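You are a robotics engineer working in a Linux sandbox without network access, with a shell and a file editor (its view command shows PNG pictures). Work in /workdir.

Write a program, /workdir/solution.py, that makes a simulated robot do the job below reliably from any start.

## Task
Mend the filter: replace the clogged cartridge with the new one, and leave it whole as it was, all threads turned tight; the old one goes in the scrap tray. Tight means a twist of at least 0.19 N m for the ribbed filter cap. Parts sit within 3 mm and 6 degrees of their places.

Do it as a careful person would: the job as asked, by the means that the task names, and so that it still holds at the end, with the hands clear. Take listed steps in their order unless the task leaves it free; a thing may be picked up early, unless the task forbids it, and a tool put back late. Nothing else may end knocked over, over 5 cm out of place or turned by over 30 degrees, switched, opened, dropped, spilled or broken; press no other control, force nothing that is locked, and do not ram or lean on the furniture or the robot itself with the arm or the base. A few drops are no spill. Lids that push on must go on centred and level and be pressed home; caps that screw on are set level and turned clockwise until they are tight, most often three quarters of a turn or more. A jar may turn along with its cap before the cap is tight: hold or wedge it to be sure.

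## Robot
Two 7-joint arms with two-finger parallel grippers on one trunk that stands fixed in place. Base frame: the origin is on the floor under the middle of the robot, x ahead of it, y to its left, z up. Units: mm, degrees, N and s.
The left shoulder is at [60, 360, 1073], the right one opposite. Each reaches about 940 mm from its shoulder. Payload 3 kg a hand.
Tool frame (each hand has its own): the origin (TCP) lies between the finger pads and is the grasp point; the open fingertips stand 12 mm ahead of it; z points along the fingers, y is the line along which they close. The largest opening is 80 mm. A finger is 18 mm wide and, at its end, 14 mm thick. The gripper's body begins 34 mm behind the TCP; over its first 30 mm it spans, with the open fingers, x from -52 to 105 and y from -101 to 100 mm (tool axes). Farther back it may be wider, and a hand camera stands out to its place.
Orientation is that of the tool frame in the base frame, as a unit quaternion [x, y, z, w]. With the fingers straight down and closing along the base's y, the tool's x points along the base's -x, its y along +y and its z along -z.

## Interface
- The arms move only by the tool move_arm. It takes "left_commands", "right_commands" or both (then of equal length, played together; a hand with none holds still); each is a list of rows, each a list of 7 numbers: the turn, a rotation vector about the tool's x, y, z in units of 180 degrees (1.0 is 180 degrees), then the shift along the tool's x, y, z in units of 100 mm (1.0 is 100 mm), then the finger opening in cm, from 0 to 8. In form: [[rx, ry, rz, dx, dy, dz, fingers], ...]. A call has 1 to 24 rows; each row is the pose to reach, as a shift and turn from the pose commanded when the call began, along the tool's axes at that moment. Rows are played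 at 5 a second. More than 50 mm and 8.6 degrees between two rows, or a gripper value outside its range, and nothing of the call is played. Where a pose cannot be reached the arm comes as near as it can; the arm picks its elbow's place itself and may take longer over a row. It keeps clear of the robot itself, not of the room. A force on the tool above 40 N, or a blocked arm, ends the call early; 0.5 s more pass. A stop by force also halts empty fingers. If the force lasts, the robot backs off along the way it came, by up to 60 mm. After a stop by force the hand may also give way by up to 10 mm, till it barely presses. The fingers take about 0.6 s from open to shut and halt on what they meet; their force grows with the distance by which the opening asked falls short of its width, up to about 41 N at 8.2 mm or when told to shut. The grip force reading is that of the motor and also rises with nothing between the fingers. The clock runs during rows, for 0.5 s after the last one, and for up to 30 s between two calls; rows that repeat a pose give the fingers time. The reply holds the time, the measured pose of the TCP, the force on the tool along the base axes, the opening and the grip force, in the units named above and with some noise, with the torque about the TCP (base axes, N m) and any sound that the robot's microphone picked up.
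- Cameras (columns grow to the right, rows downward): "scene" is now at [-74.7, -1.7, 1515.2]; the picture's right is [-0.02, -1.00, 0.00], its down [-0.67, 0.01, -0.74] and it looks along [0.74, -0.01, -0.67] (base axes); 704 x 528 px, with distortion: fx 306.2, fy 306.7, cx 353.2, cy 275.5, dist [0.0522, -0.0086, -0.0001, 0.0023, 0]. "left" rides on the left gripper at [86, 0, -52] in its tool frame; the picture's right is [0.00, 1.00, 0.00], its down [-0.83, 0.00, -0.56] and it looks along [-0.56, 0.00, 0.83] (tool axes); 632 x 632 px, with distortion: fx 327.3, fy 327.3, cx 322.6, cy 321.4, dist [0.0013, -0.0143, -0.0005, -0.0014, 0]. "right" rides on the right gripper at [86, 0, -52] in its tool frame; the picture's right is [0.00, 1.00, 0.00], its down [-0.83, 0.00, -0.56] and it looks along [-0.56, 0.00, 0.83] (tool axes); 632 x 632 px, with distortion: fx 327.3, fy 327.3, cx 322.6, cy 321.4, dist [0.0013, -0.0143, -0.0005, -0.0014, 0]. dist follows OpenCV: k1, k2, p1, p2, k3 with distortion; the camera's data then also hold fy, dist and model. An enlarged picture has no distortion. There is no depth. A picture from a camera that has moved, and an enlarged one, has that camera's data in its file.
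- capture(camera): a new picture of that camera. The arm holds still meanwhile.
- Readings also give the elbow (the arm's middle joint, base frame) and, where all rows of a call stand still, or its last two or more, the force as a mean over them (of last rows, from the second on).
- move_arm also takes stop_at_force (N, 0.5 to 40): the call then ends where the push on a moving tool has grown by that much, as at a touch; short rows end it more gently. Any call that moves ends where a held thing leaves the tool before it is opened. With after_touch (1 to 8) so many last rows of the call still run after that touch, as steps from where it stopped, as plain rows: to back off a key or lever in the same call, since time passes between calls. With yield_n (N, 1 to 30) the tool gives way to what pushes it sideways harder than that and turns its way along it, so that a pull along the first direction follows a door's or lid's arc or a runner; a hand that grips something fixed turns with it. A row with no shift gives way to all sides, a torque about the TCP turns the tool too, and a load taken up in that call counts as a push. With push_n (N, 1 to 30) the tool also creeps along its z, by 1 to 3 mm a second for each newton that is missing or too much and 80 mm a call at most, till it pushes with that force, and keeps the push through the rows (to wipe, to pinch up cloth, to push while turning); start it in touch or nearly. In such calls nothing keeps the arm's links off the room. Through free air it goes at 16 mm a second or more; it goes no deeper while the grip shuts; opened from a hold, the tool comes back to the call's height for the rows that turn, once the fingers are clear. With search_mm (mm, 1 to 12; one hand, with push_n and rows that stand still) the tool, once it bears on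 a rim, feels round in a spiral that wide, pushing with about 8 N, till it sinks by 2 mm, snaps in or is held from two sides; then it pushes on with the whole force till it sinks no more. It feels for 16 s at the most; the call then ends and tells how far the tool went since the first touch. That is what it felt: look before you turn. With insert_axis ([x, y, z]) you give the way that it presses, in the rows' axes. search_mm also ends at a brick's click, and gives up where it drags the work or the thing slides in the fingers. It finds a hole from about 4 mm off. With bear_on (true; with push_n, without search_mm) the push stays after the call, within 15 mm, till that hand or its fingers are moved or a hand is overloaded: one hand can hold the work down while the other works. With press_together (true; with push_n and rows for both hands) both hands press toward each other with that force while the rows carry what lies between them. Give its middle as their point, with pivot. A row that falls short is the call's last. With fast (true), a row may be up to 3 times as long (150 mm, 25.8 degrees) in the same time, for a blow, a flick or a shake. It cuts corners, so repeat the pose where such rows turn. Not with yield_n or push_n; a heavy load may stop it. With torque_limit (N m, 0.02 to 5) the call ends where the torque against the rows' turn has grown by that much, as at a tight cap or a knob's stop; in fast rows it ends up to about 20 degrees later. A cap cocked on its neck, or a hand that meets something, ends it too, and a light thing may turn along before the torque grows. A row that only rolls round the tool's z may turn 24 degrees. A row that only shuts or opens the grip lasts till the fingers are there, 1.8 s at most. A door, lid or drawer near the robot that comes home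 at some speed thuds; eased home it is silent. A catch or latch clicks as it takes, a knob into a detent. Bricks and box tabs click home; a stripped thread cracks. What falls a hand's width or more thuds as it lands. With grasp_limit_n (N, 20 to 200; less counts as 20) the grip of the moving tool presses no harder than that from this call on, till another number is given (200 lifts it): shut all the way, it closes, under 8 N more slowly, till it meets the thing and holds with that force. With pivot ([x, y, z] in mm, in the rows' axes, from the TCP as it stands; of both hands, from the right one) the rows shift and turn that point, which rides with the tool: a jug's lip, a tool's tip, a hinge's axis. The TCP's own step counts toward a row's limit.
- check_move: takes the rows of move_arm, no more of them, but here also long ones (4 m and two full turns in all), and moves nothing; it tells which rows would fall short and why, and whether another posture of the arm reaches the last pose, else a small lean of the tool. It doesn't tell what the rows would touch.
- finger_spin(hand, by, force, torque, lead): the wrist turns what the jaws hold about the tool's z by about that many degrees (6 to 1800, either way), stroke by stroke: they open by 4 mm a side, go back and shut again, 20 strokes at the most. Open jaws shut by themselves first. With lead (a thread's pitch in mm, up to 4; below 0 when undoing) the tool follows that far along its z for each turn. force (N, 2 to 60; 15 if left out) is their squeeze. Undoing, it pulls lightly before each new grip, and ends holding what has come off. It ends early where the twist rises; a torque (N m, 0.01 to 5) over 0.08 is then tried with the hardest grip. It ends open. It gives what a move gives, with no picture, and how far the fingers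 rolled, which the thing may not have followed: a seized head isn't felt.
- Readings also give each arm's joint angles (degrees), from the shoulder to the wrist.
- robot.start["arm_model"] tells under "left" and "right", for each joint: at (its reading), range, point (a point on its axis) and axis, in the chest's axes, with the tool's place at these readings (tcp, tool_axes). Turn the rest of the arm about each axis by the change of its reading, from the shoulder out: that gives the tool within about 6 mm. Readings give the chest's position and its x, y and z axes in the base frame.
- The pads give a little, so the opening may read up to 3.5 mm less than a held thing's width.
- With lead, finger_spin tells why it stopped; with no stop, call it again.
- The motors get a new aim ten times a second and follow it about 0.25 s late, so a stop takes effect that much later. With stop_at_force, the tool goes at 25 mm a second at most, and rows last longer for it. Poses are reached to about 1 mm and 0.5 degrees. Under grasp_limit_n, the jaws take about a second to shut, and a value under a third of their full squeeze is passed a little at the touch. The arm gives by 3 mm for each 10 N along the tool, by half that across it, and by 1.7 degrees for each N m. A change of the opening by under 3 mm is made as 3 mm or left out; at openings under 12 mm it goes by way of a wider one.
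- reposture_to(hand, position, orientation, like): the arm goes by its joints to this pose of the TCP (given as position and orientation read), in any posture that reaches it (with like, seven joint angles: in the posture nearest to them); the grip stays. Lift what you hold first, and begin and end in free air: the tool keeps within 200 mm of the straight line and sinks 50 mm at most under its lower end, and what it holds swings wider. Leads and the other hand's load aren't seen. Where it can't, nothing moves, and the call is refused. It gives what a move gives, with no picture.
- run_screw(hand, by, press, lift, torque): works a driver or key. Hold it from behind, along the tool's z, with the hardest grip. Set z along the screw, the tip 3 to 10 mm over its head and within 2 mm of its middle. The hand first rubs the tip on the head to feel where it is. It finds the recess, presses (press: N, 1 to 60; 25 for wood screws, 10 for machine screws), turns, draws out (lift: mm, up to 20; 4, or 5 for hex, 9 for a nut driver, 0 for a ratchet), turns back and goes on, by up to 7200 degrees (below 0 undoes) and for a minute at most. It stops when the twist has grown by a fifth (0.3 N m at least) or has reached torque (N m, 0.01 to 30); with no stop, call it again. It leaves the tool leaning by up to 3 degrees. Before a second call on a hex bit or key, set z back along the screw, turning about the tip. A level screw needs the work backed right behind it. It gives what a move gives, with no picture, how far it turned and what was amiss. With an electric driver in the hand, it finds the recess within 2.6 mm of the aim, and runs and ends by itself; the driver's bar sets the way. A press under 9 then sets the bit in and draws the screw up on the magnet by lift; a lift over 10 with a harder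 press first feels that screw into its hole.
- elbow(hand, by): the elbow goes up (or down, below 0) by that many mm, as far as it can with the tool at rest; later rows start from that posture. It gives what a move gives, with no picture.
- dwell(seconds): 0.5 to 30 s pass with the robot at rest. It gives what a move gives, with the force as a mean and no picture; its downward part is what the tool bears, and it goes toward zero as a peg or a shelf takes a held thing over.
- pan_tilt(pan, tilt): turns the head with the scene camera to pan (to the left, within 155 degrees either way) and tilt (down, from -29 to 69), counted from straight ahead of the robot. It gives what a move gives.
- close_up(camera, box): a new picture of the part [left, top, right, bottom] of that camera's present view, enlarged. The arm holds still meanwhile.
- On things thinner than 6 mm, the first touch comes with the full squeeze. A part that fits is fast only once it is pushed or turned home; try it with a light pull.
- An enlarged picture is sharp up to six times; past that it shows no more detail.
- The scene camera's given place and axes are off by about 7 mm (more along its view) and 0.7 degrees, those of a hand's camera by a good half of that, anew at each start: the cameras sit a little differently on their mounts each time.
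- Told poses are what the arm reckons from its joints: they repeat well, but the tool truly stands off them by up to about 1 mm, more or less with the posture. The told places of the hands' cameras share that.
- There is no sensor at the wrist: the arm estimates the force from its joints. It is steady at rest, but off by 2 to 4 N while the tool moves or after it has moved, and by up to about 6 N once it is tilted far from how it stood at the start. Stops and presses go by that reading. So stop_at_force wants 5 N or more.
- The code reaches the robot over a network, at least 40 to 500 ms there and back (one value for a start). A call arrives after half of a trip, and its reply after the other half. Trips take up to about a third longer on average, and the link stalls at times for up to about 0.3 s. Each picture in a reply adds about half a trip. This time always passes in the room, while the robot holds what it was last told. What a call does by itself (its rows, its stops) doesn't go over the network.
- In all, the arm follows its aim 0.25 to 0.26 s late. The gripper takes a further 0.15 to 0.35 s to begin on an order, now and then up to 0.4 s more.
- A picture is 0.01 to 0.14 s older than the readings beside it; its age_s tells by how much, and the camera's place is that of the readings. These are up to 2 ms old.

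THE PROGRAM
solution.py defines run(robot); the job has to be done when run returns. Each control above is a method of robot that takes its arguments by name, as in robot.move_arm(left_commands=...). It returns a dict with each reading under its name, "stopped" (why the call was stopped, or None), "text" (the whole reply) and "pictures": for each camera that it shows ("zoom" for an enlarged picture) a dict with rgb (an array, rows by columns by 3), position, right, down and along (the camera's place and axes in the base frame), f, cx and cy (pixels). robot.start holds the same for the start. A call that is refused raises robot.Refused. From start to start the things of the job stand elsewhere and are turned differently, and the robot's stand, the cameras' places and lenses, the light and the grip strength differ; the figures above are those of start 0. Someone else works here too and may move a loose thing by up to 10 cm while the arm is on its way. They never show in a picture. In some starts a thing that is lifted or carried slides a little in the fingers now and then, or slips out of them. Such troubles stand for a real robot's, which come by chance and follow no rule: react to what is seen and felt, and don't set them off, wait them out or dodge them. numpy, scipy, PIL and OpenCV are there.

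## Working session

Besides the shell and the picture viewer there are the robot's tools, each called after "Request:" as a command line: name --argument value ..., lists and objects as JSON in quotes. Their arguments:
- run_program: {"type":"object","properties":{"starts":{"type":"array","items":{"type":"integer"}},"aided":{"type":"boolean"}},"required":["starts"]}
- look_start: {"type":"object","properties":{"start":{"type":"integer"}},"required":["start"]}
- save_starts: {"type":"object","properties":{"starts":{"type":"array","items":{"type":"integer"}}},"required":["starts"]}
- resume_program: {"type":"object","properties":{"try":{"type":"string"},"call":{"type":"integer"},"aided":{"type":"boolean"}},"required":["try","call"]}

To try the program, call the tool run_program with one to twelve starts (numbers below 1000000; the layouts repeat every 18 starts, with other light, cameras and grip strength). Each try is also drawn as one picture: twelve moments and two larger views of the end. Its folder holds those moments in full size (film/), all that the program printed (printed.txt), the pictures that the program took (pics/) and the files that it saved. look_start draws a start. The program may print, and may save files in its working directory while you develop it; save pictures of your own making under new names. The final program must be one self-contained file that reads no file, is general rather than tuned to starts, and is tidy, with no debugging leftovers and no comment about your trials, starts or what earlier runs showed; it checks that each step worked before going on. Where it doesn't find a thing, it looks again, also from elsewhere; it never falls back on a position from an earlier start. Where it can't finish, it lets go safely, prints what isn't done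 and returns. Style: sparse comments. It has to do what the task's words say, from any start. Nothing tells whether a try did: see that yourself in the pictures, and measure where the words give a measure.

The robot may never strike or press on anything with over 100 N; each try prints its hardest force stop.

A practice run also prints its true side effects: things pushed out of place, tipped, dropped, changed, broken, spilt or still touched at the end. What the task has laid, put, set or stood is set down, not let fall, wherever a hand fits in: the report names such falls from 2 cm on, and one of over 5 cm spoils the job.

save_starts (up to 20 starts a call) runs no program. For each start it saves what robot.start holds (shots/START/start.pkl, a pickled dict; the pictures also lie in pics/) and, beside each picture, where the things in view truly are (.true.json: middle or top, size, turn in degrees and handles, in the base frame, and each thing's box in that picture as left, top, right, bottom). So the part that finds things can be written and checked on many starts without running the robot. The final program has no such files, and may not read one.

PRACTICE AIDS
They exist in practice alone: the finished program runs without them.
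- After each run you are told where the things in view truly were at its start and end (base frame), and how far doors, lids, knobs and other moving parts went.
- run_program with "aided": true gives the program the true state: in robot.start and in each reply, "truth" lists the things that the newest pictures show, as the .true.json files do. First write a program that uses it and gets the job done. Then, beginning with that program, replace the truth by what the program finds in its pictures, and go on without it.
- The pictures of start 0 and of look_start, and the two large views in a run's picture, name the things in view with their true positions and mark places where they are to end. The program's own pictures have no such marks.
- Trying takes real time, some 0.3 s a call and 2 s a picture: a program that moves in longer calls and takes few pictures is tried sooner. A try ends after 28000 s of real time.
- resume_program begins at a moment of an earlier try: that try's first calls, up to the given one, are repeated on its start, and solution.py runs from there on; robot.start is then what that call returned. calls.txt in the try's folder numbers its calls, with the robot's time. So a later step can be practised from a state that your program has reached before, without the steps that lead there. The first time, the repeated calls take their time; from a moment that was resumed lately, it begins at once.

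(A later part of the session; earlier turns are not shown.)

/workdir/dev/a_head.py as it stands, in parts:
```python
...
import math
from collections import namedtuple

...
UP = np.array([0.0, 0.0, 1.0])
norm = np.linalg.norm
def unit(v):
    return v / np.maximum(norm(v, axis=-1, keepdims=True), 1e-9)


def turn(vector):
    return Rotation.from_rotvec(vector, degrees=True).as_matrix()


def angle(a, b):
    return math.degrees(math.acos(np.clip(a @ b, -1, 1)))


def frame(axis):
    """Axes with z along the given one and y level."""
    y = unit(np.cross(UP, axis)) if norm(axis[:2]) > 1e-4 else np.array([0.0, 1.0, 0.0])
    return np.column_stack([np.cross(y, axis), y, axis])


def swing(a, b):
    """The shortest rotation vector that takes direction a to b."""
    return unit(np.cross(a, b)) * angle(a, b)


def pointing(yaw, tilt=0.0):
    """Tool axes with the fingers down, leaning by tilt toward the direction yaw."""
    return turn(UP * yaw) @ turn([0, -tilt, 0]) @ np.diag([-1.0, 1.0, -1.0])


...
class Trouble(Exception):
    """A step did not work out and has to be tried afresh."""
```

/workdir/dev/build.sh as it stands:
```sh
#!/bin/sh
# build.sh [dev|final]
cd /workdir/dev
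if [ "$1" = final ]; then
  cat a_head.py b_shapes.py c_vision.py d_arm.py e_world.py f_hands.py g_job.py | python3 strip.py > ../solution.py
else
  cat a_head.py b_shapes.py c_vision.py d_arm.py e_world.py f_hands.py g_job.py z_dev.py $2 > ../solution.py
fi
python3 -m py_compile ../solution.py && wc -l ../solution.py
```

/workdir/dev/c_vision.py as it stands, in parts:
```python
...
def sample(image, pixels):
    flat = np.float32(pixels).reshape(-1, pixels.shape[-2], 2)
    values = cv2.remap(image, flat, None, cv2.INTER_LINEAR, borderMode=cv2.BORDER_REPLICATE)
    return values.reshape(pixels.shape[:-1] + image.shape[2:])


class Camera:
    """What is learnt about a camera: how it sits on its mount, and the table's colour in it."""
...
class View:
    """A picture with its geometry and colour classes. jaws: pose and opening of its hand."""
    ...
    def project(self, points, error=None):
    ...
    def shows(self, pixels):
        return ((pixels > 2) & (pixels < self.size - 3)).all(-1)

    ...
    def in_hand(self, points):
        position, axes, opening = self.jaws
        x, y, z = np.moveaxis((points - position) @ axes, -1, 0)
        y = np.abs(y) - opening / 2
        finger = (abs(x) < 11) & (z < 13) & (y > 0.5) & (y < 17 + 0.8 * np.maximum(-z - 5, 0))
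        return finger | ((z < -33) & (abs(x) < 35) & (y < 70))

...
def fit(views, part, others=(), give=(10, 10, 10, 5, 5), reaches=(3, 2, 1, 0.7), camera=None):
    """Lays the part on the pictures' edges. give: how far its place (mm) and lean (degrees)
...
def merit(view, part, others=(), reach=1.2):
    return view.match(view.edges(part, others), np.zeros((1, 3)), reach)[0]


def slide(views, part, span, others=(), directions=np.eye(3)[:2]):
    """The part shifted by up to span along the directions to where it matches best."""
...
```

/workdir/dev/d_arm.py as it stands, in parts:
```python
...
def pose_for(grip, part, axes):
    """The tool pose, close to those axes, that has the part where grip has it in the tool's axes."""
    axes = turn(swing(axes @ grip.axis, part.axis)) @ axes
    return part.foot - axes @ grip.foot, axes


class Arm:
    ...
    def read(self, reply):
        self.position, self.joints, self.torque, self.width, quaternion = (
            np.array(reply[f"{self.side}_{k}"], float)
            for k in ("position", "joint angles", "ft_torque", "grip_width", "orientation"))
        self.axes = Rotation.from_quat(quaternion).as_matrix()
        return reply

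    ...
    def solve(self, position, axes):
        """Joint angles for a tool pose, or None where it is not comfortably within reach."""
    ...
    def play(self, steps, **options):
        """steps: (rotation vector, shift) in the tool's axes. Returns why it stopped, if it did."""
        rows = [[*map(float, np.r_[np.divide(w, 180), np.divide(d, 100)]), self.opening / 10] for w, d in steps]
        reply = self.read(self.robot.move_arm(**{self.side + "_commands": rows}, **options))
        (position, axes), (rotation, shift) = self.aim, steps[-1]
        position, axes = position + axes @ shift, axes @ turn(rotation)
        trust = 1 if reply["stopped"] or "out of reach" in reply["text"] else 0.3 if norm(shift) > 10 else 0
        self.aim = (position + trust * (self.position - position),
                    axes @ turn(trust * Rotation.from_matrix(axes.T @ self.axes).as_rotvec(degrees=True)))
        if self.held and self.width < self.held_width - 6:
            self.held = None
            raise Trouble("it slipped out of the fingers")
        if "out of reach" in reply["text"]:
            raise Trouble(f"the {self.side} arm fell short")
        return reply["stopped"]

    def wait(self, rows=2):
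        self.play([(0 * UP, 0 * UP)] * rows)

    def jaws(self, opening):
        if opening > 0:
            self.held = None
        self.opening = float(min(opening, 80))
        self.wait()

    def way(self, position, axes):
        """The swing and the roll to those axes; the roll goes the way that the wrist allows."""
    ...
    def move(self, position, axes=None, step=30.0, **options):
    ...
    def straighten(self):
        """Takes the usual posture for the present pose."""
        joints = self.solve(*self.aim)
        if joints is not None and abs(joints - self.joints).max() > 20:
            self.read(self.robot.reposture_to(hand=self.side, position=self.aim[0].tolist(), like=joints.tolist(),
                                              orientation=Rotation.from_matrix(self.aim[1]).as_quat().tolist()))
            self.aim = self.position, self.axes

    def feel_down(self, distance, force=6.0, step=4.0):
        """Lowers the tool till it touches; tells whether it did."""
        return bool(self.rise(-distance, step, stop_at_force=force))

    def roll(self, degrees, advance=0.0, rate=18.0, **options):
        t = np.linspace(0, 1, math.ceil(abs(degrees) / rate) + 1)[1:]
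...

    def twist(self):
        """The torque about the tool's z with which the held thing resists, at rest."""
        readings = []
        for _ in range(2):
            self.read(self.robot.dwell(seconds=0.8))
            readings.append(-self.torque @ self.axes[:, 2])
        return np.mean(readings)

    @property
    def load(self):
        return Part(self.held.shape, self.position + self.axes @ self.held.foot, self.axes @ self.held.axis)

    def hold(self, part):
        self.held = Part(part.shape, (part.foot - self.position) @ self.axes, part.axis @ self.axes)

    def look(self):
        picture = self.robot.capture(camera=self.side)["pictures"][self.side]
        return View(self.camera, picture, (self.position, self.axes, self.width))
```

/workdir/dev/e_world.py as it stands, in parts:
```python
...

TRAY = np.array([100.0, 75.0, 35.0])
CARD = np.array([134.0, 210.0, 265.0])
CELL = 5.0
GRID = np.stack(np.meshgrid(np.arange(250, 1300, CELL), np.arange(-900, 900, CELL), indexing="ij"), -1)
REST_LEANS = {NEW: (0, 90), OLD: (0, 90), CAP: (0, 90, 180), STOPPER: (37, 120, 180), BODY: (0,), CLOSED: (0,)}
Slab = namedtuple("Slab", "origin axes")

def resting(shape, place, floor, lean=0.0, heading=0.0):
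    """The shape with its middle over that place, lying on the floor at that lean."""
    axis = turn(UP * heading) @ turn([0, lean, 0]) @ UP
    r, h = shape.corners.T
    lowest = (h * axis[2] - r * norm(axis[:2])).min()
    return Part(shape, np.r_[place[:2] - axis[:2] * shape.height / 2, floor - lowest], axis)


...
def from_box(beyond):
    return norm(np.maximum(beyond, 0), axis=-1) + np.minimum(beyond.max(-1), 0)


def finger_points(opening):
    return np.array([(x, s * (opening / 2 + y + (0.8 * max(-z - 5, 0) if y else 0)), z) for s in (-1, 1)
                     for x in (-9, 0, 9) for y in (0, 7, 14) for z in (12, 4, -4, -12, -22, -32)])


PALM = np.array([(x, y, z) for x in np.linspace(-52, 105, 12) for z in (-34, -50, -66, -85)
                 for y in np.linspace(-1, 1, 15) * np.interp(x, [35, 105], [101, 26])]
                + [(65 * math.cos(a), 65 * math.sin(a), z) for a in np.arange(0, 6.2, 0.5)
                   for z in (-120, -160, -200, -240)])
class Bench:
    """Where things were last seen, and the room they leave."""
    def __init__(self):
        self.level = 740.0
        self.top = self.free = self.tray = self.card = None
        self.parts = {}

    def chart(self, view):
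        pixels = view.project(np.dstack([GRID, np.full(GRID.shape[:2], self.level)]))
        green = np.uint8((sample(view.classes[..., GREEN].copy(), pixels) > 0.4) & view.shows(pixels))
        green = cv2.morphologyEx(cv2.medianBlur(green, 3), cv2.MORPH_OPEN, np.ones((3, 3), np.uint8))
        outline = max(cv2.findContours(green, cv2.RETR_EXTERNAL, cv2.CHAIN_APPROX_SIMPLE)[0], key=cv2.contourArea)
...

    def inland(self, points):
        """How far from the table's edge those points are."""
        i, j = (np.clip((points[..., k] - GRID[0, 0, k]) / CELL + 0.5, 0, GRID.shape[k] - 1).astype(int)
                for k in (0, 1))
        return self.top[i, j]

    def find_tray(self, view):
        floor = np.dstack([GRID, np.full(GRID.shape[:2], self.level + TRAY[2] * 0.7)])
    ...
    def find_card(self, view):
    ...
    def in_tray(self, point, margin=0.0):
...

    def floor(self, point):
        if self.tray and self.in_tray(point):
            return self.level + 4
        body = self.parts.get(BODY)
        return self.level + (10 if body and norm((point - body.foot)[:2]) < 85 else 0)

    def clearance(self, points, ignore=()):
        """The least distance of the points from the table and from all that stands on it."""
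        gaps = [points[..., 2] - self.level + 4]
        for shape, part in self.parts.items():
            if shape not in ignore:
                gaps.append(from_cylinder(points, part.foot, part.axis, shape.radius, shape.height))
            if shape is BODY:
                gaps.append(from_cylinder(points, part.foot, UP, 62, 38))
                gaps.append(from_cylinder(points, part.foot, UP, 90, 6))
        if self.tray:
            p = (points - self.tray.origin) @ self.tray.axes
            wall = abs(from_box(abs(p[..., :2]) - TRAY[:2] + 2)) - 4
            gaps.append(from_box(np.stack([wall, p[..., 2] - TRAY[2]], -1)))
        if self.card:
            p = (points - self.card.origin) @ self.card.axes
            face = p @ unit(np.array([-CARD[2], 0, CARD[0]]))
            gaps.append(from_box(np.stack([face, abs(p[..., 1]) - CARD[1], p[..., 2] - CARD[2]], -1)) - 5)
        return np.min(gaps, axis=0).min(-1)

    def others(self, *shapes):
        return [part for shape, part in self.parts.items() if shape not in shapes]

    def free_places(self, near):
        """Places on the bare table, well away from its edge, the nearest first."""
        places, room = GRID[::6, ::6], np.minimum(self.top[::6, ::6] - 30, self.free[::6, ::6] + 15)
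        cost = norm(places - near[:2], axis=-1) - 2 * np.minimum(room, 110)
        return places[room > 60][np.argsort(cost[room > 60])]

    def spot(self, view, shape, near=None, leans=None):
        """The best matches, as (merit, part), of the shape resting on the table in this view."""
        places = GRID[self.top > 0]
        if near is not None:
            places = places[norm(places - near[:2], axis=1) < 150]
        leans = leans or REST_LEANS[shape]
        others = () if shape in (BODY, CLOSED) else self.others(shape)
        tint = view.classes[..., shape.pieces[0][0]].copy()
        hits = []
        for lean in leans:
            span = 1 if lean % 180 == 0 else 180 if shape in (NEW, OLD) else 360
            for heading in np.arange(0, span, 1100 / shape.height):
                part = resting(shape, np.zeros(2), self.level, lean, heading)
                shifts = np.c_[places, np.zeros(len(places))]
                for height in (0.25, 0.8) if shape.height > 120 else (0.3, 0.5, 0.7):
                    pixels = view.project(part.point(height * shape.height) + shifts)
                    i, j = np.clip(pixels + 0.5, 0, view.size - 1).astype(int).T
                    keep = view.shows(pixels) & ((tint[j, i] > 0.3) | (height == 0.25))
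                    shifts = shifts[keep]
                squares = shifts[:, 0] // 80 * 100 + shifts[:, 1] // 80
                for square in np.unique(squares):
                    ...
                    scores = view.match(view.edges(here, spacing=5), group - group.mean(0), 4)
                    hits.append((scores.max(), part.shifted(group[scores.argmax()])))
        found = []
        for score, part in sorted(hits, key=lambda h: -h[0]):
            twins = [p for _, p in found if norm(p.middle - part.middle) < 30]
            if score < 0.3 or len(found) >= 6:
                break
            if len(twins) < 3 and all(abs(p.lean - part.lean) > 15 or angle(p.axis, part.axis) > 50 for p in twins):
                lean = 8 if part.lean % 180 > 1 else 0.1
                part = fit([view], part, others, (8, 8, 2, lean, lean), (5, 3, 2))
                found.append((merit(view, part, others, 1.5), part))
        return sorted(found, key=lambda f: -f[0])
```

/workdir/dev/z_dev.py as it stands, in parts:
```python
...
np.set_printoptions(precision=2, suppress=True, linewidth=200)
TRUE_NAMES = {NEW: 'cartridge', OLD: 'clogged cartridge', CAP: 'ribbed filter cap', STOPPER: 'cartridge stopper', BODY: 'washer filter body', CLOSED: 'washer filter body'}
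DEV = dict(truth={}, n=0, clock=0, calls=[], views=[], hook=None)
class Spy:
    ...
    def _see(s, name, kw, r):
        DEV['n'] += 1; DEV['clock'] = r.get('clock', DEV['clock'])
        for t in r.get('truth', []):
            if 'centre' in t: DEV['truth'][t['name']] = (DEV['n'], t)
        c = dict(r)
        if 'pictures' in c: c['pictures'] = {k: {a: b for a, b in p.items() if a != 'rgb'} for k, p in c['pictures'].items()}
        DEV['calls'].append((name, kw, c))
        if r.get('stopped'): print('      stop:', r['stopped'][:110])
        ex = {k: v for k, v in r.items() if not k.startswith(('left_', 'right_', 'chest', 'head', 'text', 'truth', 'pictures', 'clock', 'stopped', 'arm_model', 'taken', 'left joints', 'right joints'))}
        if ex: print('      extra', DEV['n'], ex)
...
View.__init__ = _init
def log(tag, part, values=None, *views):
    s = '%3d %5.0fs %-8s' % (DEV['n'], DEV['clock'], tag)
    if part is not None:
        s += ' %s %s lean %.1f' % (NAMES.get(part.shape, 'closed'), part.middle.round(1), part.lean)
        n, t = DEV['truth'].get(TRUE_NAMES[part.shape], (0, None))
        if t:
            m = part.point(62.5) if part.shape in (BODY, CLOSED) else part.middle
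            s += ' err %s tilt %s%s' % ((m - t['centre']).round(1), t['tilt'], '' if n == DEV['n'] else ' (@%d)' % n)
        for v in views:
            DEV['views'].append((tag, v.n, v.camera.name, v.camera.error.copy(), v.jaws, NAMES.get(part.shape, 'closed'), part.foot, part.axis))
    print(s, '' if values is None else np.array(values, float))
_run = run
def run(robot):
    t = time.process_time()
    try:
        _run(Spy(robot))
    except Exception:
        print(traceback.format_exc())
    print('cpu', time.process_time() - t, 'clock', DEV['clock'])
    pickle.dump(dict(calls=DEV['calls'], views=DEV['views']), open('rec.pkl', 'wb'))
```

```bash
cd /workdir && cat > dev/b_shapes.py <<'E'
# ---------------------------------------------------------------- shapes

class Shape:
    """A round solid made of pieces: (colour, outline as (radius, height) pairs).
    leans: the angles from upright at which it can rest on a table."""

    def __init__(self, name, leans, *pieces):
        self.name, self.leans = name, leans
        self.members = {self: 0.0}
        self.pieces = [(colour, np.array(line, float)) for colour, line in pieces]
        self.corners = np.vstack([line for _, line in self.pieces])
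        self.radius, self.height = self.corners.max(0)
        self.section = np.zeros((int(self.height * 4) + 24, int(self.radius * 4) + 24), np.uint8)
        for _, line in self.pieces:
            cv2.fillPoly(self.section, [np.int32(np.round(line * 4) + [0, 12])], 1)
        self.section = cv2.erode(self.section, np.ones((5, 5), np.uint8)) > 0

    def under(self, other, height):
        """This shape and another that stands on it at that height, taken as one."""
        both = Shape(self.name, (0,), *self.pieces, *[(c, line + [0, height]) for c, line in other.pieces])
        both.members = {**self.members, other: height}
        return both


class Part(namedtuple("Part", "shape foot axis")):
    """A shape somewhere in the room."""

    def point(self, height):
        return self.foot + height * self.axis

    @property
    def middle(self):
        return self.point(self.shape.height / 2)

    @property
    def top(self):
        return self.point(self.shape.height)

    @property
    def lean(self):
        return angle(self.axis, UP)

    def shifted(self, shift):
        return self._replace(foot=self.foot + shift)

    def flipped(self):
        return Part(self.shape, self.top, -self.axis)

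    def carrying(self, shape, height):
        return Part(shape, self.point(height), self.axis)

    def surface(self):
        """A few points all over the outside."""
        a = np.arange(0, 6.2, np.pi / 6)
        ring = np.column_stack([np.cos(a), np.sin(a)]) @ frame(self.axis).T[:2] * self.shape.radius
        return np.vstack([self.point(h) + ring for h in np.linspace(0, self.shape.height, 4)])

    def contains(self, points):
        d = points - self.foot
        h = d @ self.axis
        r = np.sqrt(np.maximum(np.einsum("...i,...i", d, d) - h * h, 0))
        rows, columns = self.shape.section.shape
        return self.shape.section[np.clip(h * 4 + 12.5, 0, rows - 1).astype(int),
                                  np.minimum(r * 4 + 0.5, columns - 1).astype(int)]

    def edges(self, eye, spacing):
        """Points on the rims and flanks as seen from eye, with their tangents and colours."""
        axes = frame(self.axis)
        e = (eye - self.foot) @ axes
        bearing, distance = math.atan2(e[1], e[0]), max(math.hypot(e[0], e[1]), 1e-6)
        points, tangents, colours = [], [], []
        for colour, line in self.shape.pieces:
            if colour is None:
                continue
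            before = sum(map(len, points))
            for r, h in line[line[:, 0] > 0]:
                a = bearing + np.linspace(0, 2 * np.pi, int(6.3 * r / spacing) + 6, endpoint=False)
                points.append(np.column_stack([r * np.cos(a), r * np.sin(a), np.full_like(a, h)]))
                tangents.append(np.column_stack([-np.sin(a), np.cos(a), 0 * a]))
            for (r0, h0), (r1, h1) in zip(line, line[1:]):
                if h1 - h0 < 3:
                    continue
                cosine = (r0 + (r1 - r0) / (h1 - h0) * (e[2] - h0)) / distance
                for side in (-1, 1) if abs(cosine) < 1 else ():
                    a = bearing + side * math.acos(cosine)
                    p, q = (np.array([r * math.cos(a), r * math.sin(a), h]) for r, h in ((r0, h0), (r1, h1)))
                    t = np.linspace(0, 1, int((h1 - h0) / spacing) + 3)[1:-1, None]
                    points.append(p + t * (q - p))
                    tangents.append(0 * t + unit(q - p))
            colours += [colour] * (sum(map(len, points)) - before)
        return np.vstack(points) @ axes.T + self.foot, np.vstack(tangents) @ axes.T, np.array(colours)


BLUE, WHITE, BROWN, BLACK, RED, GREEN = range(6)
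CARTRIDGE_OUTLINE = [(6.5, 0), (16.8, 0.5), (16.8, 107.3), (6.5, 108.1)]
NEW = Shape("new cartridge", (0, 90), (WHITE, CARTRIDGE_OUTLINE))
OLD = Shape("old cartridge", (0, 90), (BROWN, CARTRIDGE_OUTLINE))
CAP = Shape("cap", (0, 90, 180),
            (BLUE, [(23, 0), (27.1, 0), (27.1, 60), (23.8, 66), (0, 66), (0, 63), (22.9, 63)]))
STOPPER = Shape("stopper", (37, 120, 180),
                (BLACK, [(0, 0), (5.7, 0), (5.7, 8), (16.3, 8.1), (16.2, 12), (7.9, 12.1), (7.8, 26.7), (0, 27)]))
BODY = Shape("filter", (0,),
             (BLUE, [(0, 10), (28.2, 10), (28.2, 40.5), (0, 41)]),
             (None, [(0, 0), (22, 0), (22, 105), (0, 105)]),
             (BLUE, [(19.6, 105.2), (26.8, 105.1), (26.9, 108.9), (22.1, 109), (22.1, 124.7), (20.1, 125.1)]))
# Heights of the parts' feet in the whole filter.
SEATS = {OLD: 43.0, NEW: 43.0, STOPPER: 143.0, CAP: 109.0}
THREAD, PITCH = 9.0, 3.0
CLOSED = BODY.under(CAP, SEATS[CAP])


E
python3 - <<'E'
p='/workdir/dev/d_arm.py'; s=open(p).read()
s=s.replace('''        if self.held and self.width < self.held_width - 6:
            self.held = None
            raise Trouble("it slipped out of the fingers")
''','''        if self.held and self.width < self.held_width - 6:
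            name, self.held = self.held.shape.name, None
            raise Trouble(f"the {name} slipped out of the fingers")
''')
s=s.replace('''    def wait(self, rows=2):
        self.play([(0 * UP, 0 * UP)] * rows)

    def jaws(self, opening):
        if opening > 0:
            self.held = None
        self.opening = float(min(opening, 80))
        self.wait()
''','''    def jaws(self, opening, **options):
        if opening > 0:
            self.held = None
        self.opening = float(min(opening, 80))
        self.play([(0 * UP, 0 * UP)] * 2, **options)
''')
a=s.index("    def twist(self)"); b=s.index("    @property\n    def load")
s=s[:a]+'''    @property
    def twist(self):
        """The torque with which the tool's clockwise roll is resisted."""
        return -self.torque @ self.axes[:, 2]

'''+s[b:]
s=s.replace('''    def feel_down(self, distance, force=6.0, step=4.0):
        """Lowers the tool till it touches; tells whether it did."""
        return bool(self.rise(-distance, step, stop_at_force=force))

''','')
open(p,'w').write(s)

p='/workdir/dev/e_world.py'; s=open(p).read()
s=s.replace("REST_LEANS = {NEW: (0, 90), OLD: (0, 90), CAP: (0, 90, 180), STOPPER: (37, 120, 180), BODY: (0,), CLOSED: (0,)}\n","")
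s=s.replace('''        self.parts = {}

''','''        self.parts, self.last_seen = {}, {}

    def note(self, part):
        for shape, height in part.shape.members.items():
            self.parts[shape] = self.last_seen[shape] = part.carrying(shape, height)
        return part

    def forget(self, part):
        for shape in part.shape.members:
            self.parts.pop(shape, None)

    def others(self, part):
        return [other for shape, other in self.parts.items() if shape not in part.shape.members]

    def whole(self, part):
        """The part together with all that stands on it."""
        shape = part.shape
        for other in self.others(part):
            if norm((other.top - part.top)[:2]) < 12 and other.top[2] > part.top[2]:
                shape = shape.under(other.shape, (other.foot - part.foot) @ part.axis)
        return part._replace(shape=shape)

''')
a=s.index("    def others(self, *shapes)"); b=s.index("    def free_places")
s=s[:a]+s[b:]
s=s.replace("leans = leans or REST_LEANS[shape]\n        others = () if shape in (BODY, CLOSED) else self.others(shape)\n","others = self.others(Part(shape, None, None))\n")
s=s.replace("        for lean in leans:\n","        for lean in leans or shape.leans:\n")
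s=s.replace("part = resting(shape, np.zeros(2), self.level, lean, heading)","part = resting(shape, np.zeros(2), self.level, lean, heading)")
s=s.replace('''                lean = 8 if part.lean % 180 > 1 else 0.1
                part = fit([view], part, others, (8, 8, 2, lean, lean), (5, 3, 2))
                found.append((merit(view, part, others, 1.5), part))
''','''                lean = 8 if part.lean % 180 > 1 else 0.1
                part = fit([view], part, others, (8, 8, 2, lean, lean), (5, 3, 2))
                if not self.behind_card(part.middle):
                    found.append((merit(view, part, others, 1.5), part))
''')
s=s.replace('''        if self.card:
            p = (points - self.card.origin) @ self.card.axes
            face = p @ unit(np.array([-CARD[2], 0, CARD[0]]))
            gaps.append(from_box(np.stack([face, abs(p[..., 1]) - CARD[1], p[..., 2] - CARD[2]], -1)) - 5)
        return np.min(gaps, axis=0).min(-1)
''','''        if self.card:
            gaps.append(self.from_card(points) - 5)
        return np.min(gaps, axis=0).min(-1)

    def from_card(self, points):
        p = (points - self.card.origin) @ self.card.axes
        face = p @ unit(np.array([-CARD[2], 0, CARD[0]]))
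        return from_box(np.stack([face, abs(p[..., 1]) - CARD[1], p[..., 2] - CARD[2]], -1))
''')
s=s.replace("if not self.behind_card(part.middle):","if not self.card or self.from_card(part.middle) > -15:")
s=s.replace('''    def floor(self, point):
        if self.tray and self.in_tray(point):
            return self.level + 4
        body = self.parts.get(BODY)
        return self.level + (10 if body and norm((point - body.foot)[:2]) < 85 else 0)

''','')
s=s.replace('''    def inland(self, points):
        """How far from the table's edge those points are."""
        i, j = (np.clip((points[..., k] - GRID[0, 0, k]) / CELL + 0.5, 0, GRID.shape[k] - 1).astype(int)
                for k in (0, 1))
        return self.top[i, j]

''','')
s=s.replace("TRAY = np.array([100.0, 75.0, 35.0])","TRAY, TRAY_FLOOR = np.array([100.0, 75.0, 35.0]), 4.0")
open(p,'w').write(s)
E
cat > dev/f_hands.py <<'E'
# ---------------------------------------------------------------- finding and handling

SEEN, SURE = 0.42, 0.6
# Views of a thing: the hand's extra tilt, its roll and its distance.
TWO_SIDES = ((0, -80, 55), (0, 0, 70))
ALL_ROUND = ((0, 0, 70), (0, 55, 45), (0, -105, 45), (25, -30, 40), (42, 0, 35))
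# Sideways shifts to try, in the tool's axes, when a part does not go into its seat.
NUDGES = ((0, 0), (0, 0), (1.3, 0), (-1.3, 0), (0, 1.3), (0, -1.3), (2.6, 0), (-2.6, 0))
Plan = namedtuple("Plan", "arm grip part axes goal goal_axes")


def grip_on(shape, height, slant):
    """The shape in the tool's axes, gripped at that height with the fingers at that slant to its axis."""
    axis = UP @ pointing(0, slant)
    return Part(shape, -height * axis, axis)


def grips_on(shape, for_seat):
    """All ways to grip the shape, the straightest first."""
    for slant in sorted(range(-170, 181, 10), key=lambda s: abs(s - 2) + 25 * (s < 0)):
        tips = 12 * math.cos(math.radians(slant)) + 9 * abs(math.sin(math.radians(slant)))
        if for_seat and abs(slant) > 70:
            continue
        if shape is CAP:
            yield grip_on(shape, 50 if abs(slant) <= 90 else 16, slant)
        elif shape is STOPPER:
            yield grip_on(shape, 13.5 + tips if for_seat else 10, slant)
        elif abs(slant) <= 110:
            yield grip_on(shape, 85 + max(tips, 9), slant)


def width_at(grip):
    by_knob = grip.shape is STOPPER and -grip.foot @ grip.axis > 15
    return 15.0 if by_knob else 2 * grip.shape.radius - 0.7


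def opening_for(grip):
    return min(width_at(grip) + 22, 80)


def give_of(part, sideways, up):
    lean = 0.01 if BODY in part.shape.members else 2 if part.lean < 15 else 8
    return sideways, sideways, up, lean, lean


class Worker:
    """Finds, takes and sets down parts with either arm."""

    def __init__(self, robot):
        self.robot = robot
        self.right, self.left = self.arms = Arm(robot, "right"), Arm(robot, "left")
        self.head = Camera("scene")
        self.bench = Bench()
        self.busy = self.right
        self.unplaced = set()

    def travel(self, arm, position, axes):
        """Goes to a pose, over whatever stands in the way."""
        lean, roll = arm.way(position, axes)
        hull = np.vstack([PALM, finger_points(arm.width)] + ([arm.held.surface()] if arm.held else []))
        t = np.linspace(0, 1, 16)[:, None]
        hulls = hull @ (arm.axes @ turn(lean * t) @ turn(UP * roll * t)).transpose(0, 2, 1)
        far = norm((position - arm.position)[:2]) > 80
        for height in np.arange(min(position[2], arm.position[2]), 1200, 10):
            start, end = (np.r_[p[:2], max(p[2], height)] for p in (arm.aim[0], position))
            swept = hulls + (start + t * (end - start))[:, None]
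            # Long ways also pass over the height of a cartridge, wherever it may stand by now.
            if self.bench.clearance(swept).min() > (20 if far else 6) and (
                    not far or swept[..., 2].min() > self.bench.level + 125):
                break
        if start[2] > arm.aim[0][2] + 3:
            arm.move(start)
        arm.move(end, axes)
        if end[2] > position[2]:
            arm.move(position, axes)

    def rest(self, arm):
        position = np.array([400, math.copysign(350, arm.shoulder[1]), 1120])
        if norm(arm.position - position) > 20:
            self.busy = arm
            self.travel(arm, position, pointing(0))
            arm.straighten()

    def use(self, arm):
        self.rest(self.left if arm is self.right else self.right)
        self.busy = arm

    def by_nearness(self, part):
        return sorted(self.arms, key=lambda arm: norm(part.middle - arm.shoulder))

    def overviews(self):
        """Pictures from the head: as it stands, then turned to other directions."""
        for arm in self.arms:
            self.rest(arm)
        for direction in (None, (20, 45), (-20, 45), (0, 42)):
            if direction:
                self.robot.pan_tilt(pan=direction[0], tilt=direction[1])
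            yield View(self.head, self.robot.capture(camera="scene")["pictures"]["scene"])

    def view_of(self, arm, part, tilt=0, roll=0, distance=70):
        """A picture of the part from the arm's camera, if the arm gets near enough."""
        top = part.middle + UP * abs(part.axis[2]) * part.shape.height / 2
        hull = np.vstack([PALM, finger_points(80)])
        for extra, rise in itertools.product((0, 10, 20, 30, 45), (0, 30, 60, 90, 130)):
            axes = pointing(arm.bearing(top), min(tilt + extra, 50)) @ turn(UP * roll * arm.wrist_sense)
            position = top - axes[:, 2] * distance + UP * rise
            if (position[2] > self.bench.level + 130 and self.bench.clearance(position + hull @ axes.T) > 10
                    and arm.solve(position, axes) is not None):
                self.use(arm)
                self.travel(arm, position, axes)
                return arm.look()

    def study(self, arm, guess, stances=TWO_SIDES):
        """Measures a part near the guess from several sides. Returns it with the views, or None."""
        others = self.bench.others(guess)
        for _ in range(3):
            first = self.view_of(arm, guess, *stances[0])
            if first is None:
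                return None
            part = fit([first], slide([first], guess, 32, others), others, give_of(guess, 4, 1))
            hits = [(merit(first, part, others, 2), part)]
            if hits[0][0] < SURE or part.lean > 15:
                hits += self.bench.spot(first, guess.shape, guess.middle)
            score, part = max(hits, key=lambda hit: hit[0])
            log("first", part, [h[0] for h in hits], first)
            if score < SEEN:
                return None
            if norm(part.middle - guess.middle) < 40:
                break
            guess = part
        views = [first, *filter(None, (self.view_of(arm, part, *stance) for stance in stances[1:]))]
        if stances is ALL_ROUND:
            parts = [fit(views, part, others, give_of(part, 10, 10), (6, 5, 4, 3, 2, 1, 0.7), arm.camera)]
        else:
            parts = [fit(views, hit, others, give_of(hit, 5, 3), (5, 3, 2, 1, 0.7))
                     for s, hit in hits if s > score - 0.2 and norm(hit.middle - part.middle) < 40]
        score, part = max(((np.mean([merit(v, p, others) for v in views]), p) for p in parts), key=lambda h: h[0])
        log("study", part, [merit(view, part, others) for view in views], *views)
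        if score > SEEN and min(merit(view, part, others) for view in views) > SEEN - 0.15:
            return part, views

    def sightings(self, shape):
        """Places where the shape may be: as the head sees the table, then as the hands do."""
        bench, whole = self.bench, next(self.overviews())
        table = whole.project(np.pad(GRID[bench.top > 0], ((0, 0), (0, 1)), constant_values=bench.level))
        (left, top), (right, bottom) = np.clip([table.min(0) - (10, 40), table.max(0) + 10], 0, whole.size - 1)
        hits, width = [], (right - left) * 0.4
        for x in np.linspace(left, right - width, 3):
            zoom = self.robot.close_up(camera="scene", box=[int(n) for n in (x, top, x + width, bottom)])
            hits += bench.spot(View(self.head, zoom["pictures"]["zoom"]), shape)
        tried = []
        for score, part in sorted(hits, key=lambda hit: -hit[0]):
            log("sighted", part, score)
            if score > SEEN and len(tried) < 3 and all(norm(part.middle - p) > 40 for p in tried):
                tried.append(part.middle)
                yield part
        for y, x in itertools.product((350, 100, -150, -400), (580, 820)):
            mark = resting(CAP, np.array([x, y]), bench.level + 40)
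            view = self.view_of(self.by_nearness(mark)[0], mark, 0, 0, 130)
            hits = bench.spot(view, shape) if view else []
            yield from (part for score, part in hits[:1] if score > SEEN + 0.08)

    def find(self, shape):
        """Finds a loose part, beginning where it was last seen. Returns it with the views."""
        bench = self.bench
        known = [bench.whole(bench.last_seen[shape])] if shape in bench.last_seen else []
        for guess in itertools.chain(known, self.sightings(shape)):
            found = self.study(self.by_nearness(guess)[0], guess)
            bench.forget(guess)
            if found:
                return bench.note(found[0]), found[1]
        raise Trouble(f"the {shape.name} is nowhere to be seen")

    def still_there(self, view, part, others, within=3):
        seen = fit([view], part, others, (2, 2, 0.3, 0.5, 0.5), (2, 1, 0.7))
        log("there", seen, [merit(view, seen, others), *(seen.foot - part.foot)], view)
        if merit(view, seen, others) < SEEN or norm(seen.middle - part.middle) > within:
            raise Trouble(f"the {part.shape.name} has moved")
        return seen

    def fitting_axes(self, arm, grip, part, margin):
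        """Tool axes with which the arm can hold the part at that place, and well above it."""
        bench, body = self.bench, self.bench.parts[BODY]
        ignore = set(part.shape.members) | set(grip.shape.members)
        if norm((part.middle - body.foot)[:2]) < 15:
            ignore |= set(bench.whole(body).shape.members)
        hull = np.vstack([PALM, finger_points(opening_for(grip))])
        easy = pointing(arm.bearing(part.middle), 10)
        base = frame(part.axis) @ frame(grip.axis).T
        options = turn(np.arange(-180, 180, 15)[:, None] * part.axis) @ base
        for axes in options[np.argsort(-np.einsum("nij,ij->n", options, easy))]:
            position = part.foot - axes @ grip.foot
            points = position + hull @ axes.T
            if (axes[2, 2] < -0.2 and points[:, 2].min() > bench.level and bench.clearance(points, ignore) > margin
                    and all(arm.solve(position + UP * up, axes) is not None for up in (100, 0))):
                return axes

    def plan(self, part, goals, for_seat=True, arms=None):
        """An arm and a grip that take the part from where it is to one of the goals."""
        shape = next(iter(part.shape.members))
        parts = [part, part.flipped()] if shape in (NEW, OLD) and part.lean > 45 else [part]
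        for margin in (12, 4):
            for grip, arm, part in itertools.product(grips_on(shape, for_seat), arms or self.by_nearness(part), parts):
                axes = self.fitting_axes(arm, grip, part, margin)
                for goal in goals if axes is not None else ():
                    goal_axes = self.fitting_axes(arm, grip, goal, margin)
                    if goal_axes is not None:
                        return Plan(arm, grip, part, axes, goal, goal_axes)

    def parking(self, shape, lean, near):
        """Free places on the table for the shape, at that lean."""
        bench = self.bench
        places = (resting(CAP, place, bench.level + 60) for place in bench.free_places(near))
        places = itertools.islice((p.foot for p in places if bench.clearance(p.surface(), shape.members) > 55), 16)
        return [resting(shape, place, bench.level, lean, heading)
                for place in places for heading in range(0, 360, 45 if lean else 360)]

    def reach_for(self, arm, grip, part, axes):
        """Brings the open fingers round the part."""
        position, axes = pose_for(grip, part, axes)
        self.use(arm)
        arm.opening = opening_for(grip)
        self.travel(arm, position + UP * 45, axes)
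        self.still_there(arm.look(), part, self.bench.others(part))
        if arm.move(position, axes, step=5, stop_at_force=9) and norm(arm.position - position) > 5:
            raise Trouble(f"something is in the way of the {part.shape.name}")

    def close_on(self, arm, grip, limit=200):
        arm.jaws(0, grasp_limit_n=limit)
        log("closed", None, arm.width)
        if abs(arm.width - width_at(grip)) > 3.5:
            raise Trouble(f"the fingers missed the {grip.shape.name}")

    def lift(self, arm, part, height):
        self.bench.forget(part)
        self.unplaced |= set(part.shape.members)
        arm.hold(part)
        arm.held_width = arm.width
        if arm.rise(12, 4, stop_at_force=12):
            raise Trouble(f"the {part.shape.name} is stuck")
        arm.rise(height - 12)

    def pick(self, plan):
        in_filter = norm((plan.part.middle - self.bench.parts[BODY].foot)[:2]) < 15
        self.reach_for(plan.arm, plan.grip, plan.part, plan.axes)
        self.close_on(plan.arm, plan.grip)
        clear = self.bench.level + (135 if plan.part.shape.height > 100 else 180) - plan.part.foot[2]
        self.lift(plan.arm, plan.part, clear if in_filter else 30)

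    def review(self, arm):
        """Looks how the held part sits in the fingers now."""
        view, others = arm.look(), self.bench.others(arm.held)
        load = fit([view], arm.load, others, (1, 1, 1, 2, 2), (2, 1, 0.7))
        slid = slide([view], arm.load, 12, others, arm.axes.T[::2])
        slid = fit([view], slid, others, (3, 3, 3, 10, 10), (5, 3, 2, 1, 0.7))
        log("held", load, [merit(view, load, others), *(load.foot - arm.load.foot)], view)
        log("slid", slid, [merit(view, slid, others), *(slid.foot - arm.load.foot)])
        if merit(view, slid, others) > merit(view, load, others) + 0.05:
            load = slid
        if merit(view, load, others) < SEEN - 0.07:
            raise Trouble(f"the {load.shape.name} sits badly in the fingers")
        arm.hold(load)
        return view

    def lower(self, arm, goal):
        """Lowers the load till it touches. Returns by how much it then stands above the goal."""
        above = (arm.load.foot - goal.foot)[2]
        if above < 12 or not arm.rise(6 - above, 5, stop_at_force=7):
            arm.rise((goal.foot - arm.load.foot)[2] - 8, 1.5, stop_at_force=6)
        log("lowered", arm.load, (arm.load.foot - goal.foot))
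        return (arm.load.foot - goal.foot)[2]

    def release(self, arm):
        part = self.bench.note(arm.load)
        self.unplaced -= set(part.shape.members)
        arm.jaws(arm.width + 22)
        arm.rise(50)
        return part

    def seat(self, arm, goal, axes, base, height):
        """Puts the load into its seat on the base, lining the two up from that height."""
        for nudge in NUDGES:
            self.travel(arm, *pose_for(arm.held, goal.shifted(UP * height), axes))
            for _ in range(3):
                seen = self.still_there(self.review(arm), base, self.bench.others(base) + [arm.load])
                aim = goal.shifted((seen.top - base.top + unit(axes.T[:2] * [1, 1, 0]).T @ nudge) * [1, 1, 0])
                position, axes = pose_for(arm.held, aim.shifted(UP * height), axes)
                off = norm(position - arm.position)
                arm.move(position, axes)
                if off < 2.5:
                    break
            if abs(self.lower(arm, goal)) < 3:
                return self.release(arm)
            arm.rise(height - (arm.load.foot - goal.foot)[2])
        raise Trouble(f"the {goal.shape.name} does not go into its seat")

    def bare(self, view, goal, load):
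        """Whether the view shows nothing but table or tray at the goal."""
        a = np.arange(0, 6.2, 0.3)
        ring = np.column_stack([np.cos(a), np.sin(a), 0 * a])
        floor = np.r_[goal.middle[:2], self.bench.level] + np.vstack([ring * r for r in (12, 28, 44)])
        rays = floor[:, None] + np.linspace(0, 1, 80)[:, None] * (view.eye - floor)[:, None]
        pixels = view.project(floor)
        seen = view.shows(pixels) & ~(load.contains(rays) | view.in_hand(rays)).any(1)
        colour = RED if self.bench.tray and self.bench.in_tray(goal.middle) else GREEN
        share = (sample(view.classes[..., colour].copy(), pixels)[seen] > 0.3).sum()
        log("bare", None, [share, seen.sum()])
        return share >= 0.75 * seen.sum()

    def set_down(self, arm, goal, axes):
        """Sets the load down on the table or in the tray."""
        self.travel(arm, *pose_for(arm.held, goal.shifted(UP * 125), axes))
        if not self.bare(self.review(arm), goal, arm.load):
            raise Trouble(f"the place for the {goal.shape.name} is not free")
        for _ in range(3):
            arm.move(*pose_for(arm.held, goal.shifted(UP * 25), axes))
            self.review(arm)
            arm.move(*pose_for(arm.held, goal.shifted(UP * 20), axes))
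            if abs(self.lower(arm, goal)) < 6:
                return self.release(arm)
        raise Trouble(f"the {goal.shape.name} does not come down where it should")

    def park(self, arm, near):
        """Sets the load down on a free place."""
        shape = arm.held.shape
        for margin, lean in itertools.product((20, 4), shape.leans[:2]):
            for goal in self.parking(shape, lean, near):
                axes = self.fitting_axes(arm, arm.held, goal, margin)
                if axes is not None:
                    return self.set_down(arm, goal, axes)
        raise Trouble(f"there is no room for the {shape.name}")

    def fetch(self, part, goals):
        """Takes the part so that it can be put at one of the goals; first turns or moves it, if need be."""
        for _ in range(4):
            plan = self.plan(part, goals, goals[0].lean < 45) or self.plan(part, goals[1:], False)
            if plan:
                self.pick(plan)
                return plan
            shape = next(iter(part.shape.members))
            leans = (37, 50, 60, 120, 135) if shape is STOPPER else (0, 90)
            stopovers = (self.parking(part.shape, lean, np.array([560, 0])) for lean in leans)
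            plan = next(filter(None, (self.plan(part, places, False) for places in stopovers)), None)
            if not plan:
                break
            self.pick(plan)
            self.set_down(plan.arm, plan.goal, plan.goal_axes)
            part = self.find(shape)[0]
        raise Trouble(f"the {part.shape.name} cannot be gripped where it is")

    def let_go(self):
        """After a trouble: frees the busy hand and raises it."""
        arm = self.busy
        for shape in self.unplaced - set(self.bench.parts):
            self.bench.last_seen[shape] = resting(shape, arm.position, self.bench.level, shape.leans[0])
        if arm.held:
            try:
                arm.rise(max(self.bench.level + 190 - arm.load.surface()[:, 2].min(), 1))
                self.park(arm, arm.position)
                return
            except Trouble as trouble:
                print(f"Trouble: {trouble}.")
        if arm.held:
            arm.rise(self.bench.level - 10 - arm.load.surface()[:, 2].min(), 4, stop_at_force=7)
            self.bench.last_seen.update({shape: arm.load._replace(shape=shape) for shape in arm.held.shape.members})
        arm.jaws(max(arm.opening, arm.width + 15 * (arm.opening == 0), 30))
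        arm.rise(min(max(self.bench.level + 220 - arm.position[2], 5), 150))


E
cat > dev/g_job.py <<'E'
# ---------------------------------------------------------------- the job

STROKE = 150.0
LEAD = PITCH * STROKE / 360
WRIST_LOW, WRIST_HIGH = -120.0, 30.0
# The arm's torque reading wanders by some 0.15 N m, so the cap is turned well past the 0.19 N m asked.
FIRM_TWIST = 0.45
TRIES = 7


class Job(Worker):
    def __init__(self, robot):
        super().__init__(robot)
        self.surveyed = self.tight = self.checked = False

    @property
    def body(self):
        return self.bench.parts[BODY]

    def inside(self, shape):
        return shape in self.bench.parts and shape in self.bench.whole(self.body).shape.members

    def gap(self, shape):
        """How high a part stands above its seat."""
        return (self.bench.parts[shape].foot - self.body.foot)[2] - SEATS[shape]

    def home(self, shape, play=0.0):
        return (self.inside(shape) and shape not in self.unplaced and self.bench.parts[shape].lean < 5
                and -3 < self.gap(shape) < 2.2 + play)

    def scrapped(self):
        old = self.bench.parts.get(OLD)
        return bool(old and self.bench.tray and OLD not in self.unplaced and self.bench.in_tray(old.middle, 15)
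                    and old.surface()[:, 2].min() < self.bench.level + 15)

    def survey(self):
        """Finds the things, and learns on the filter how the cameras sit."""
        bench = self.bench
        for view in self.overviews():
            bench.chart(view)
            bench.find_card(view)
            hits = bench.spot(view, CLOSED)
            if hits and hits[0][0] > SEEN:
                break
        else:
            raise Trouble("the filter is nowhere to be seen")
        closed = bench.note(hits[0][1])
        for arm in self.arms:
            found = self.study(arm, closed, ALL_ROUND)
            if not found:
                raise Trouble("the filter is not where it seemed to be")
            closed = bench.note(found[0])
        bench.level = closed.foot[2]
        bench.note(closed._replace(shape=CLOSED.under(OLD, SEATS[OLD]).under(STOPPER, SEATS[STOPPER])))
        view = next(self.overviews())
        for _, seen in bench.spot(view, CLOSED, closed.middle)[:1]:
            turned = swing(unit(seen.middle - view.eye), unit(closed.middle - view.eye))
            self.head.error[3:] += turned @ view.told_axes * (norm(turned) < 3)
        log("cameras", None, [*self.left.camera.error, *self.right.camera.error, *self.head.error[3:]])
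        bench.chart(view)
        bench.find_card(view)
        bench.find_tray(view)
        for score, new in bench.spot(view, NEW, leans=(0,))[:1]:
            log("new", new, score, view)
            if score > SEEN:
                bench.note(new)
        self.surveyed = True

    def seated(self, views, guess, play):
        """Notes the part if the views show it up to that far above or below the guess."""
        others = self.bench.others(guess)
        part = fit(views, slide(views, guess, play, others, UP[None]), others, (2, 2, 0.01 + play / 5, 2, 2))
        merits = [merit(view, part, others) for view in views]
        log("seated", part, [*merits, *(part.foot - guess.foot)], *views)
        if np.mean(merits) > (SEEN if play else SEEN - 0.12):
            return self.bench.note(part)

    def inspect(self, arm):
        """Measures the filter, and sees what it holds."""
        bench = self.bench
        whole = bench.whole(self.body)
        loosely_capped = whole._replace(shape=BODY.under(CAP, SEATS[CAP] + THREAD))
        for guess in itertools.chain((whole, self.body, loosely_capped), self.sightings(whole.shape)):
            found = self.study(arm, guess)
            if found:
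                break
        else:
            raise Trouble("the filter is nowhere to be seen")
        whole, views = bench.note(found[0]._replace(shape=whole.shape)), found[1]
        if CAP in whole.shape.members or CAP not in bench.parts:
            bench.parts.pop(CAP, None)
            self.seated(views, self.body.carrying(CAP, SEATS[CAP] + THREAD * 0.7), 12)
        if not self.inside(CAP):
            for shape in (STOPPER, OLD, NEW):
                if shape in whole.shape.members or shape not in bench.parts:
                    bench.parts.pop(shape, None)
                    self.seated(views, self.body.carrying(shape, SEATS[shape]), 0 if self.inside(STOPPER) else 12)
        bench.note(fit(views, self.body, bench.others(self.body), give_of(self.body, 2, 1)))

    def locate(self, shape):
        """A part with what stands on it, whether in the filter or loose."""
        return self.bench.whole(self.bench.parts[shape]) if self.inside(shape) else self.find(shape)[0]

    def straddle_cap(self):
        """Brings a hand straight down round the cap. Returns the arm and the grip."""
        cap, grip = self.bench.parts[CAP]._replace(axis=UP), grip_on(CAP, 48, 0)
        for arm in self.arms:
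            axes = pointing(arm.bearing(cap.foot))
            if arm.solve(cap.top + UP * 60, axes) is not None:
                self.reach_for(arm, grip, cap, axes)
                return arm, grip
        raise Trouble("the cap is out of reach")

    def regrip(self, arm, grip, wrist, limit=200):
        """Opens, turns the wrist to that angle and grips the cap again."""
        if arm.opening == 0:
            arm.jaws(opening_for(grip))
        arm.roll(wrist * 1.0 - arm.joints[6] * arm.wrist_sense, rate=22)
        self.close_on(arm, grip, limit)

    def stroke(self, arm, degrees, rate, **options):
        """Turns the cap, following its thread."""
        before = arm.aim[0]
        stopped = arm.roll(degrees, PITCH * degrees / 360, rate, **options)
        if not stopped:
            gap = np.clip(self.gap(CAP) + (arm.aim[0] - before)[2], 0, THREAD)
            self.bench.note(self.bench.parts[CAP].shifted(UP * (gap - self.gap(CAP))))
        return stopped

    def take_cap_off(self):
        self.tight = False
        left = THREAD + 0.5 - self.gap(CAP)
        arm, grip = self.straddle_cap()
        for _ in range(14):
            self.regrip(arm, grip, WRIST_HIGH)
            self.stroke(arm, -STROKE, 18)
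            left -= LEAD
            if left < 0:
                before = arm.position[2]
                arm.rise(4, 2)
                log("pull", None, arm.position[2] - before)
                if arm.position[2] - before > 2.6:
                    break
                arm.rise(-4 - LEAD)
        else:
            raise Trouble("the cap does not come off")
        self.lift(arm, self.bench.parts[CAP].shifted(UP * 4), 62)
        self.park(arm, self.body.foot + [0, math.copysign(120, arm.shoulder[1]), 0])

    def find_tray(self):
        if not any(self.bench.find_tray(view) for view in self.overviews()):
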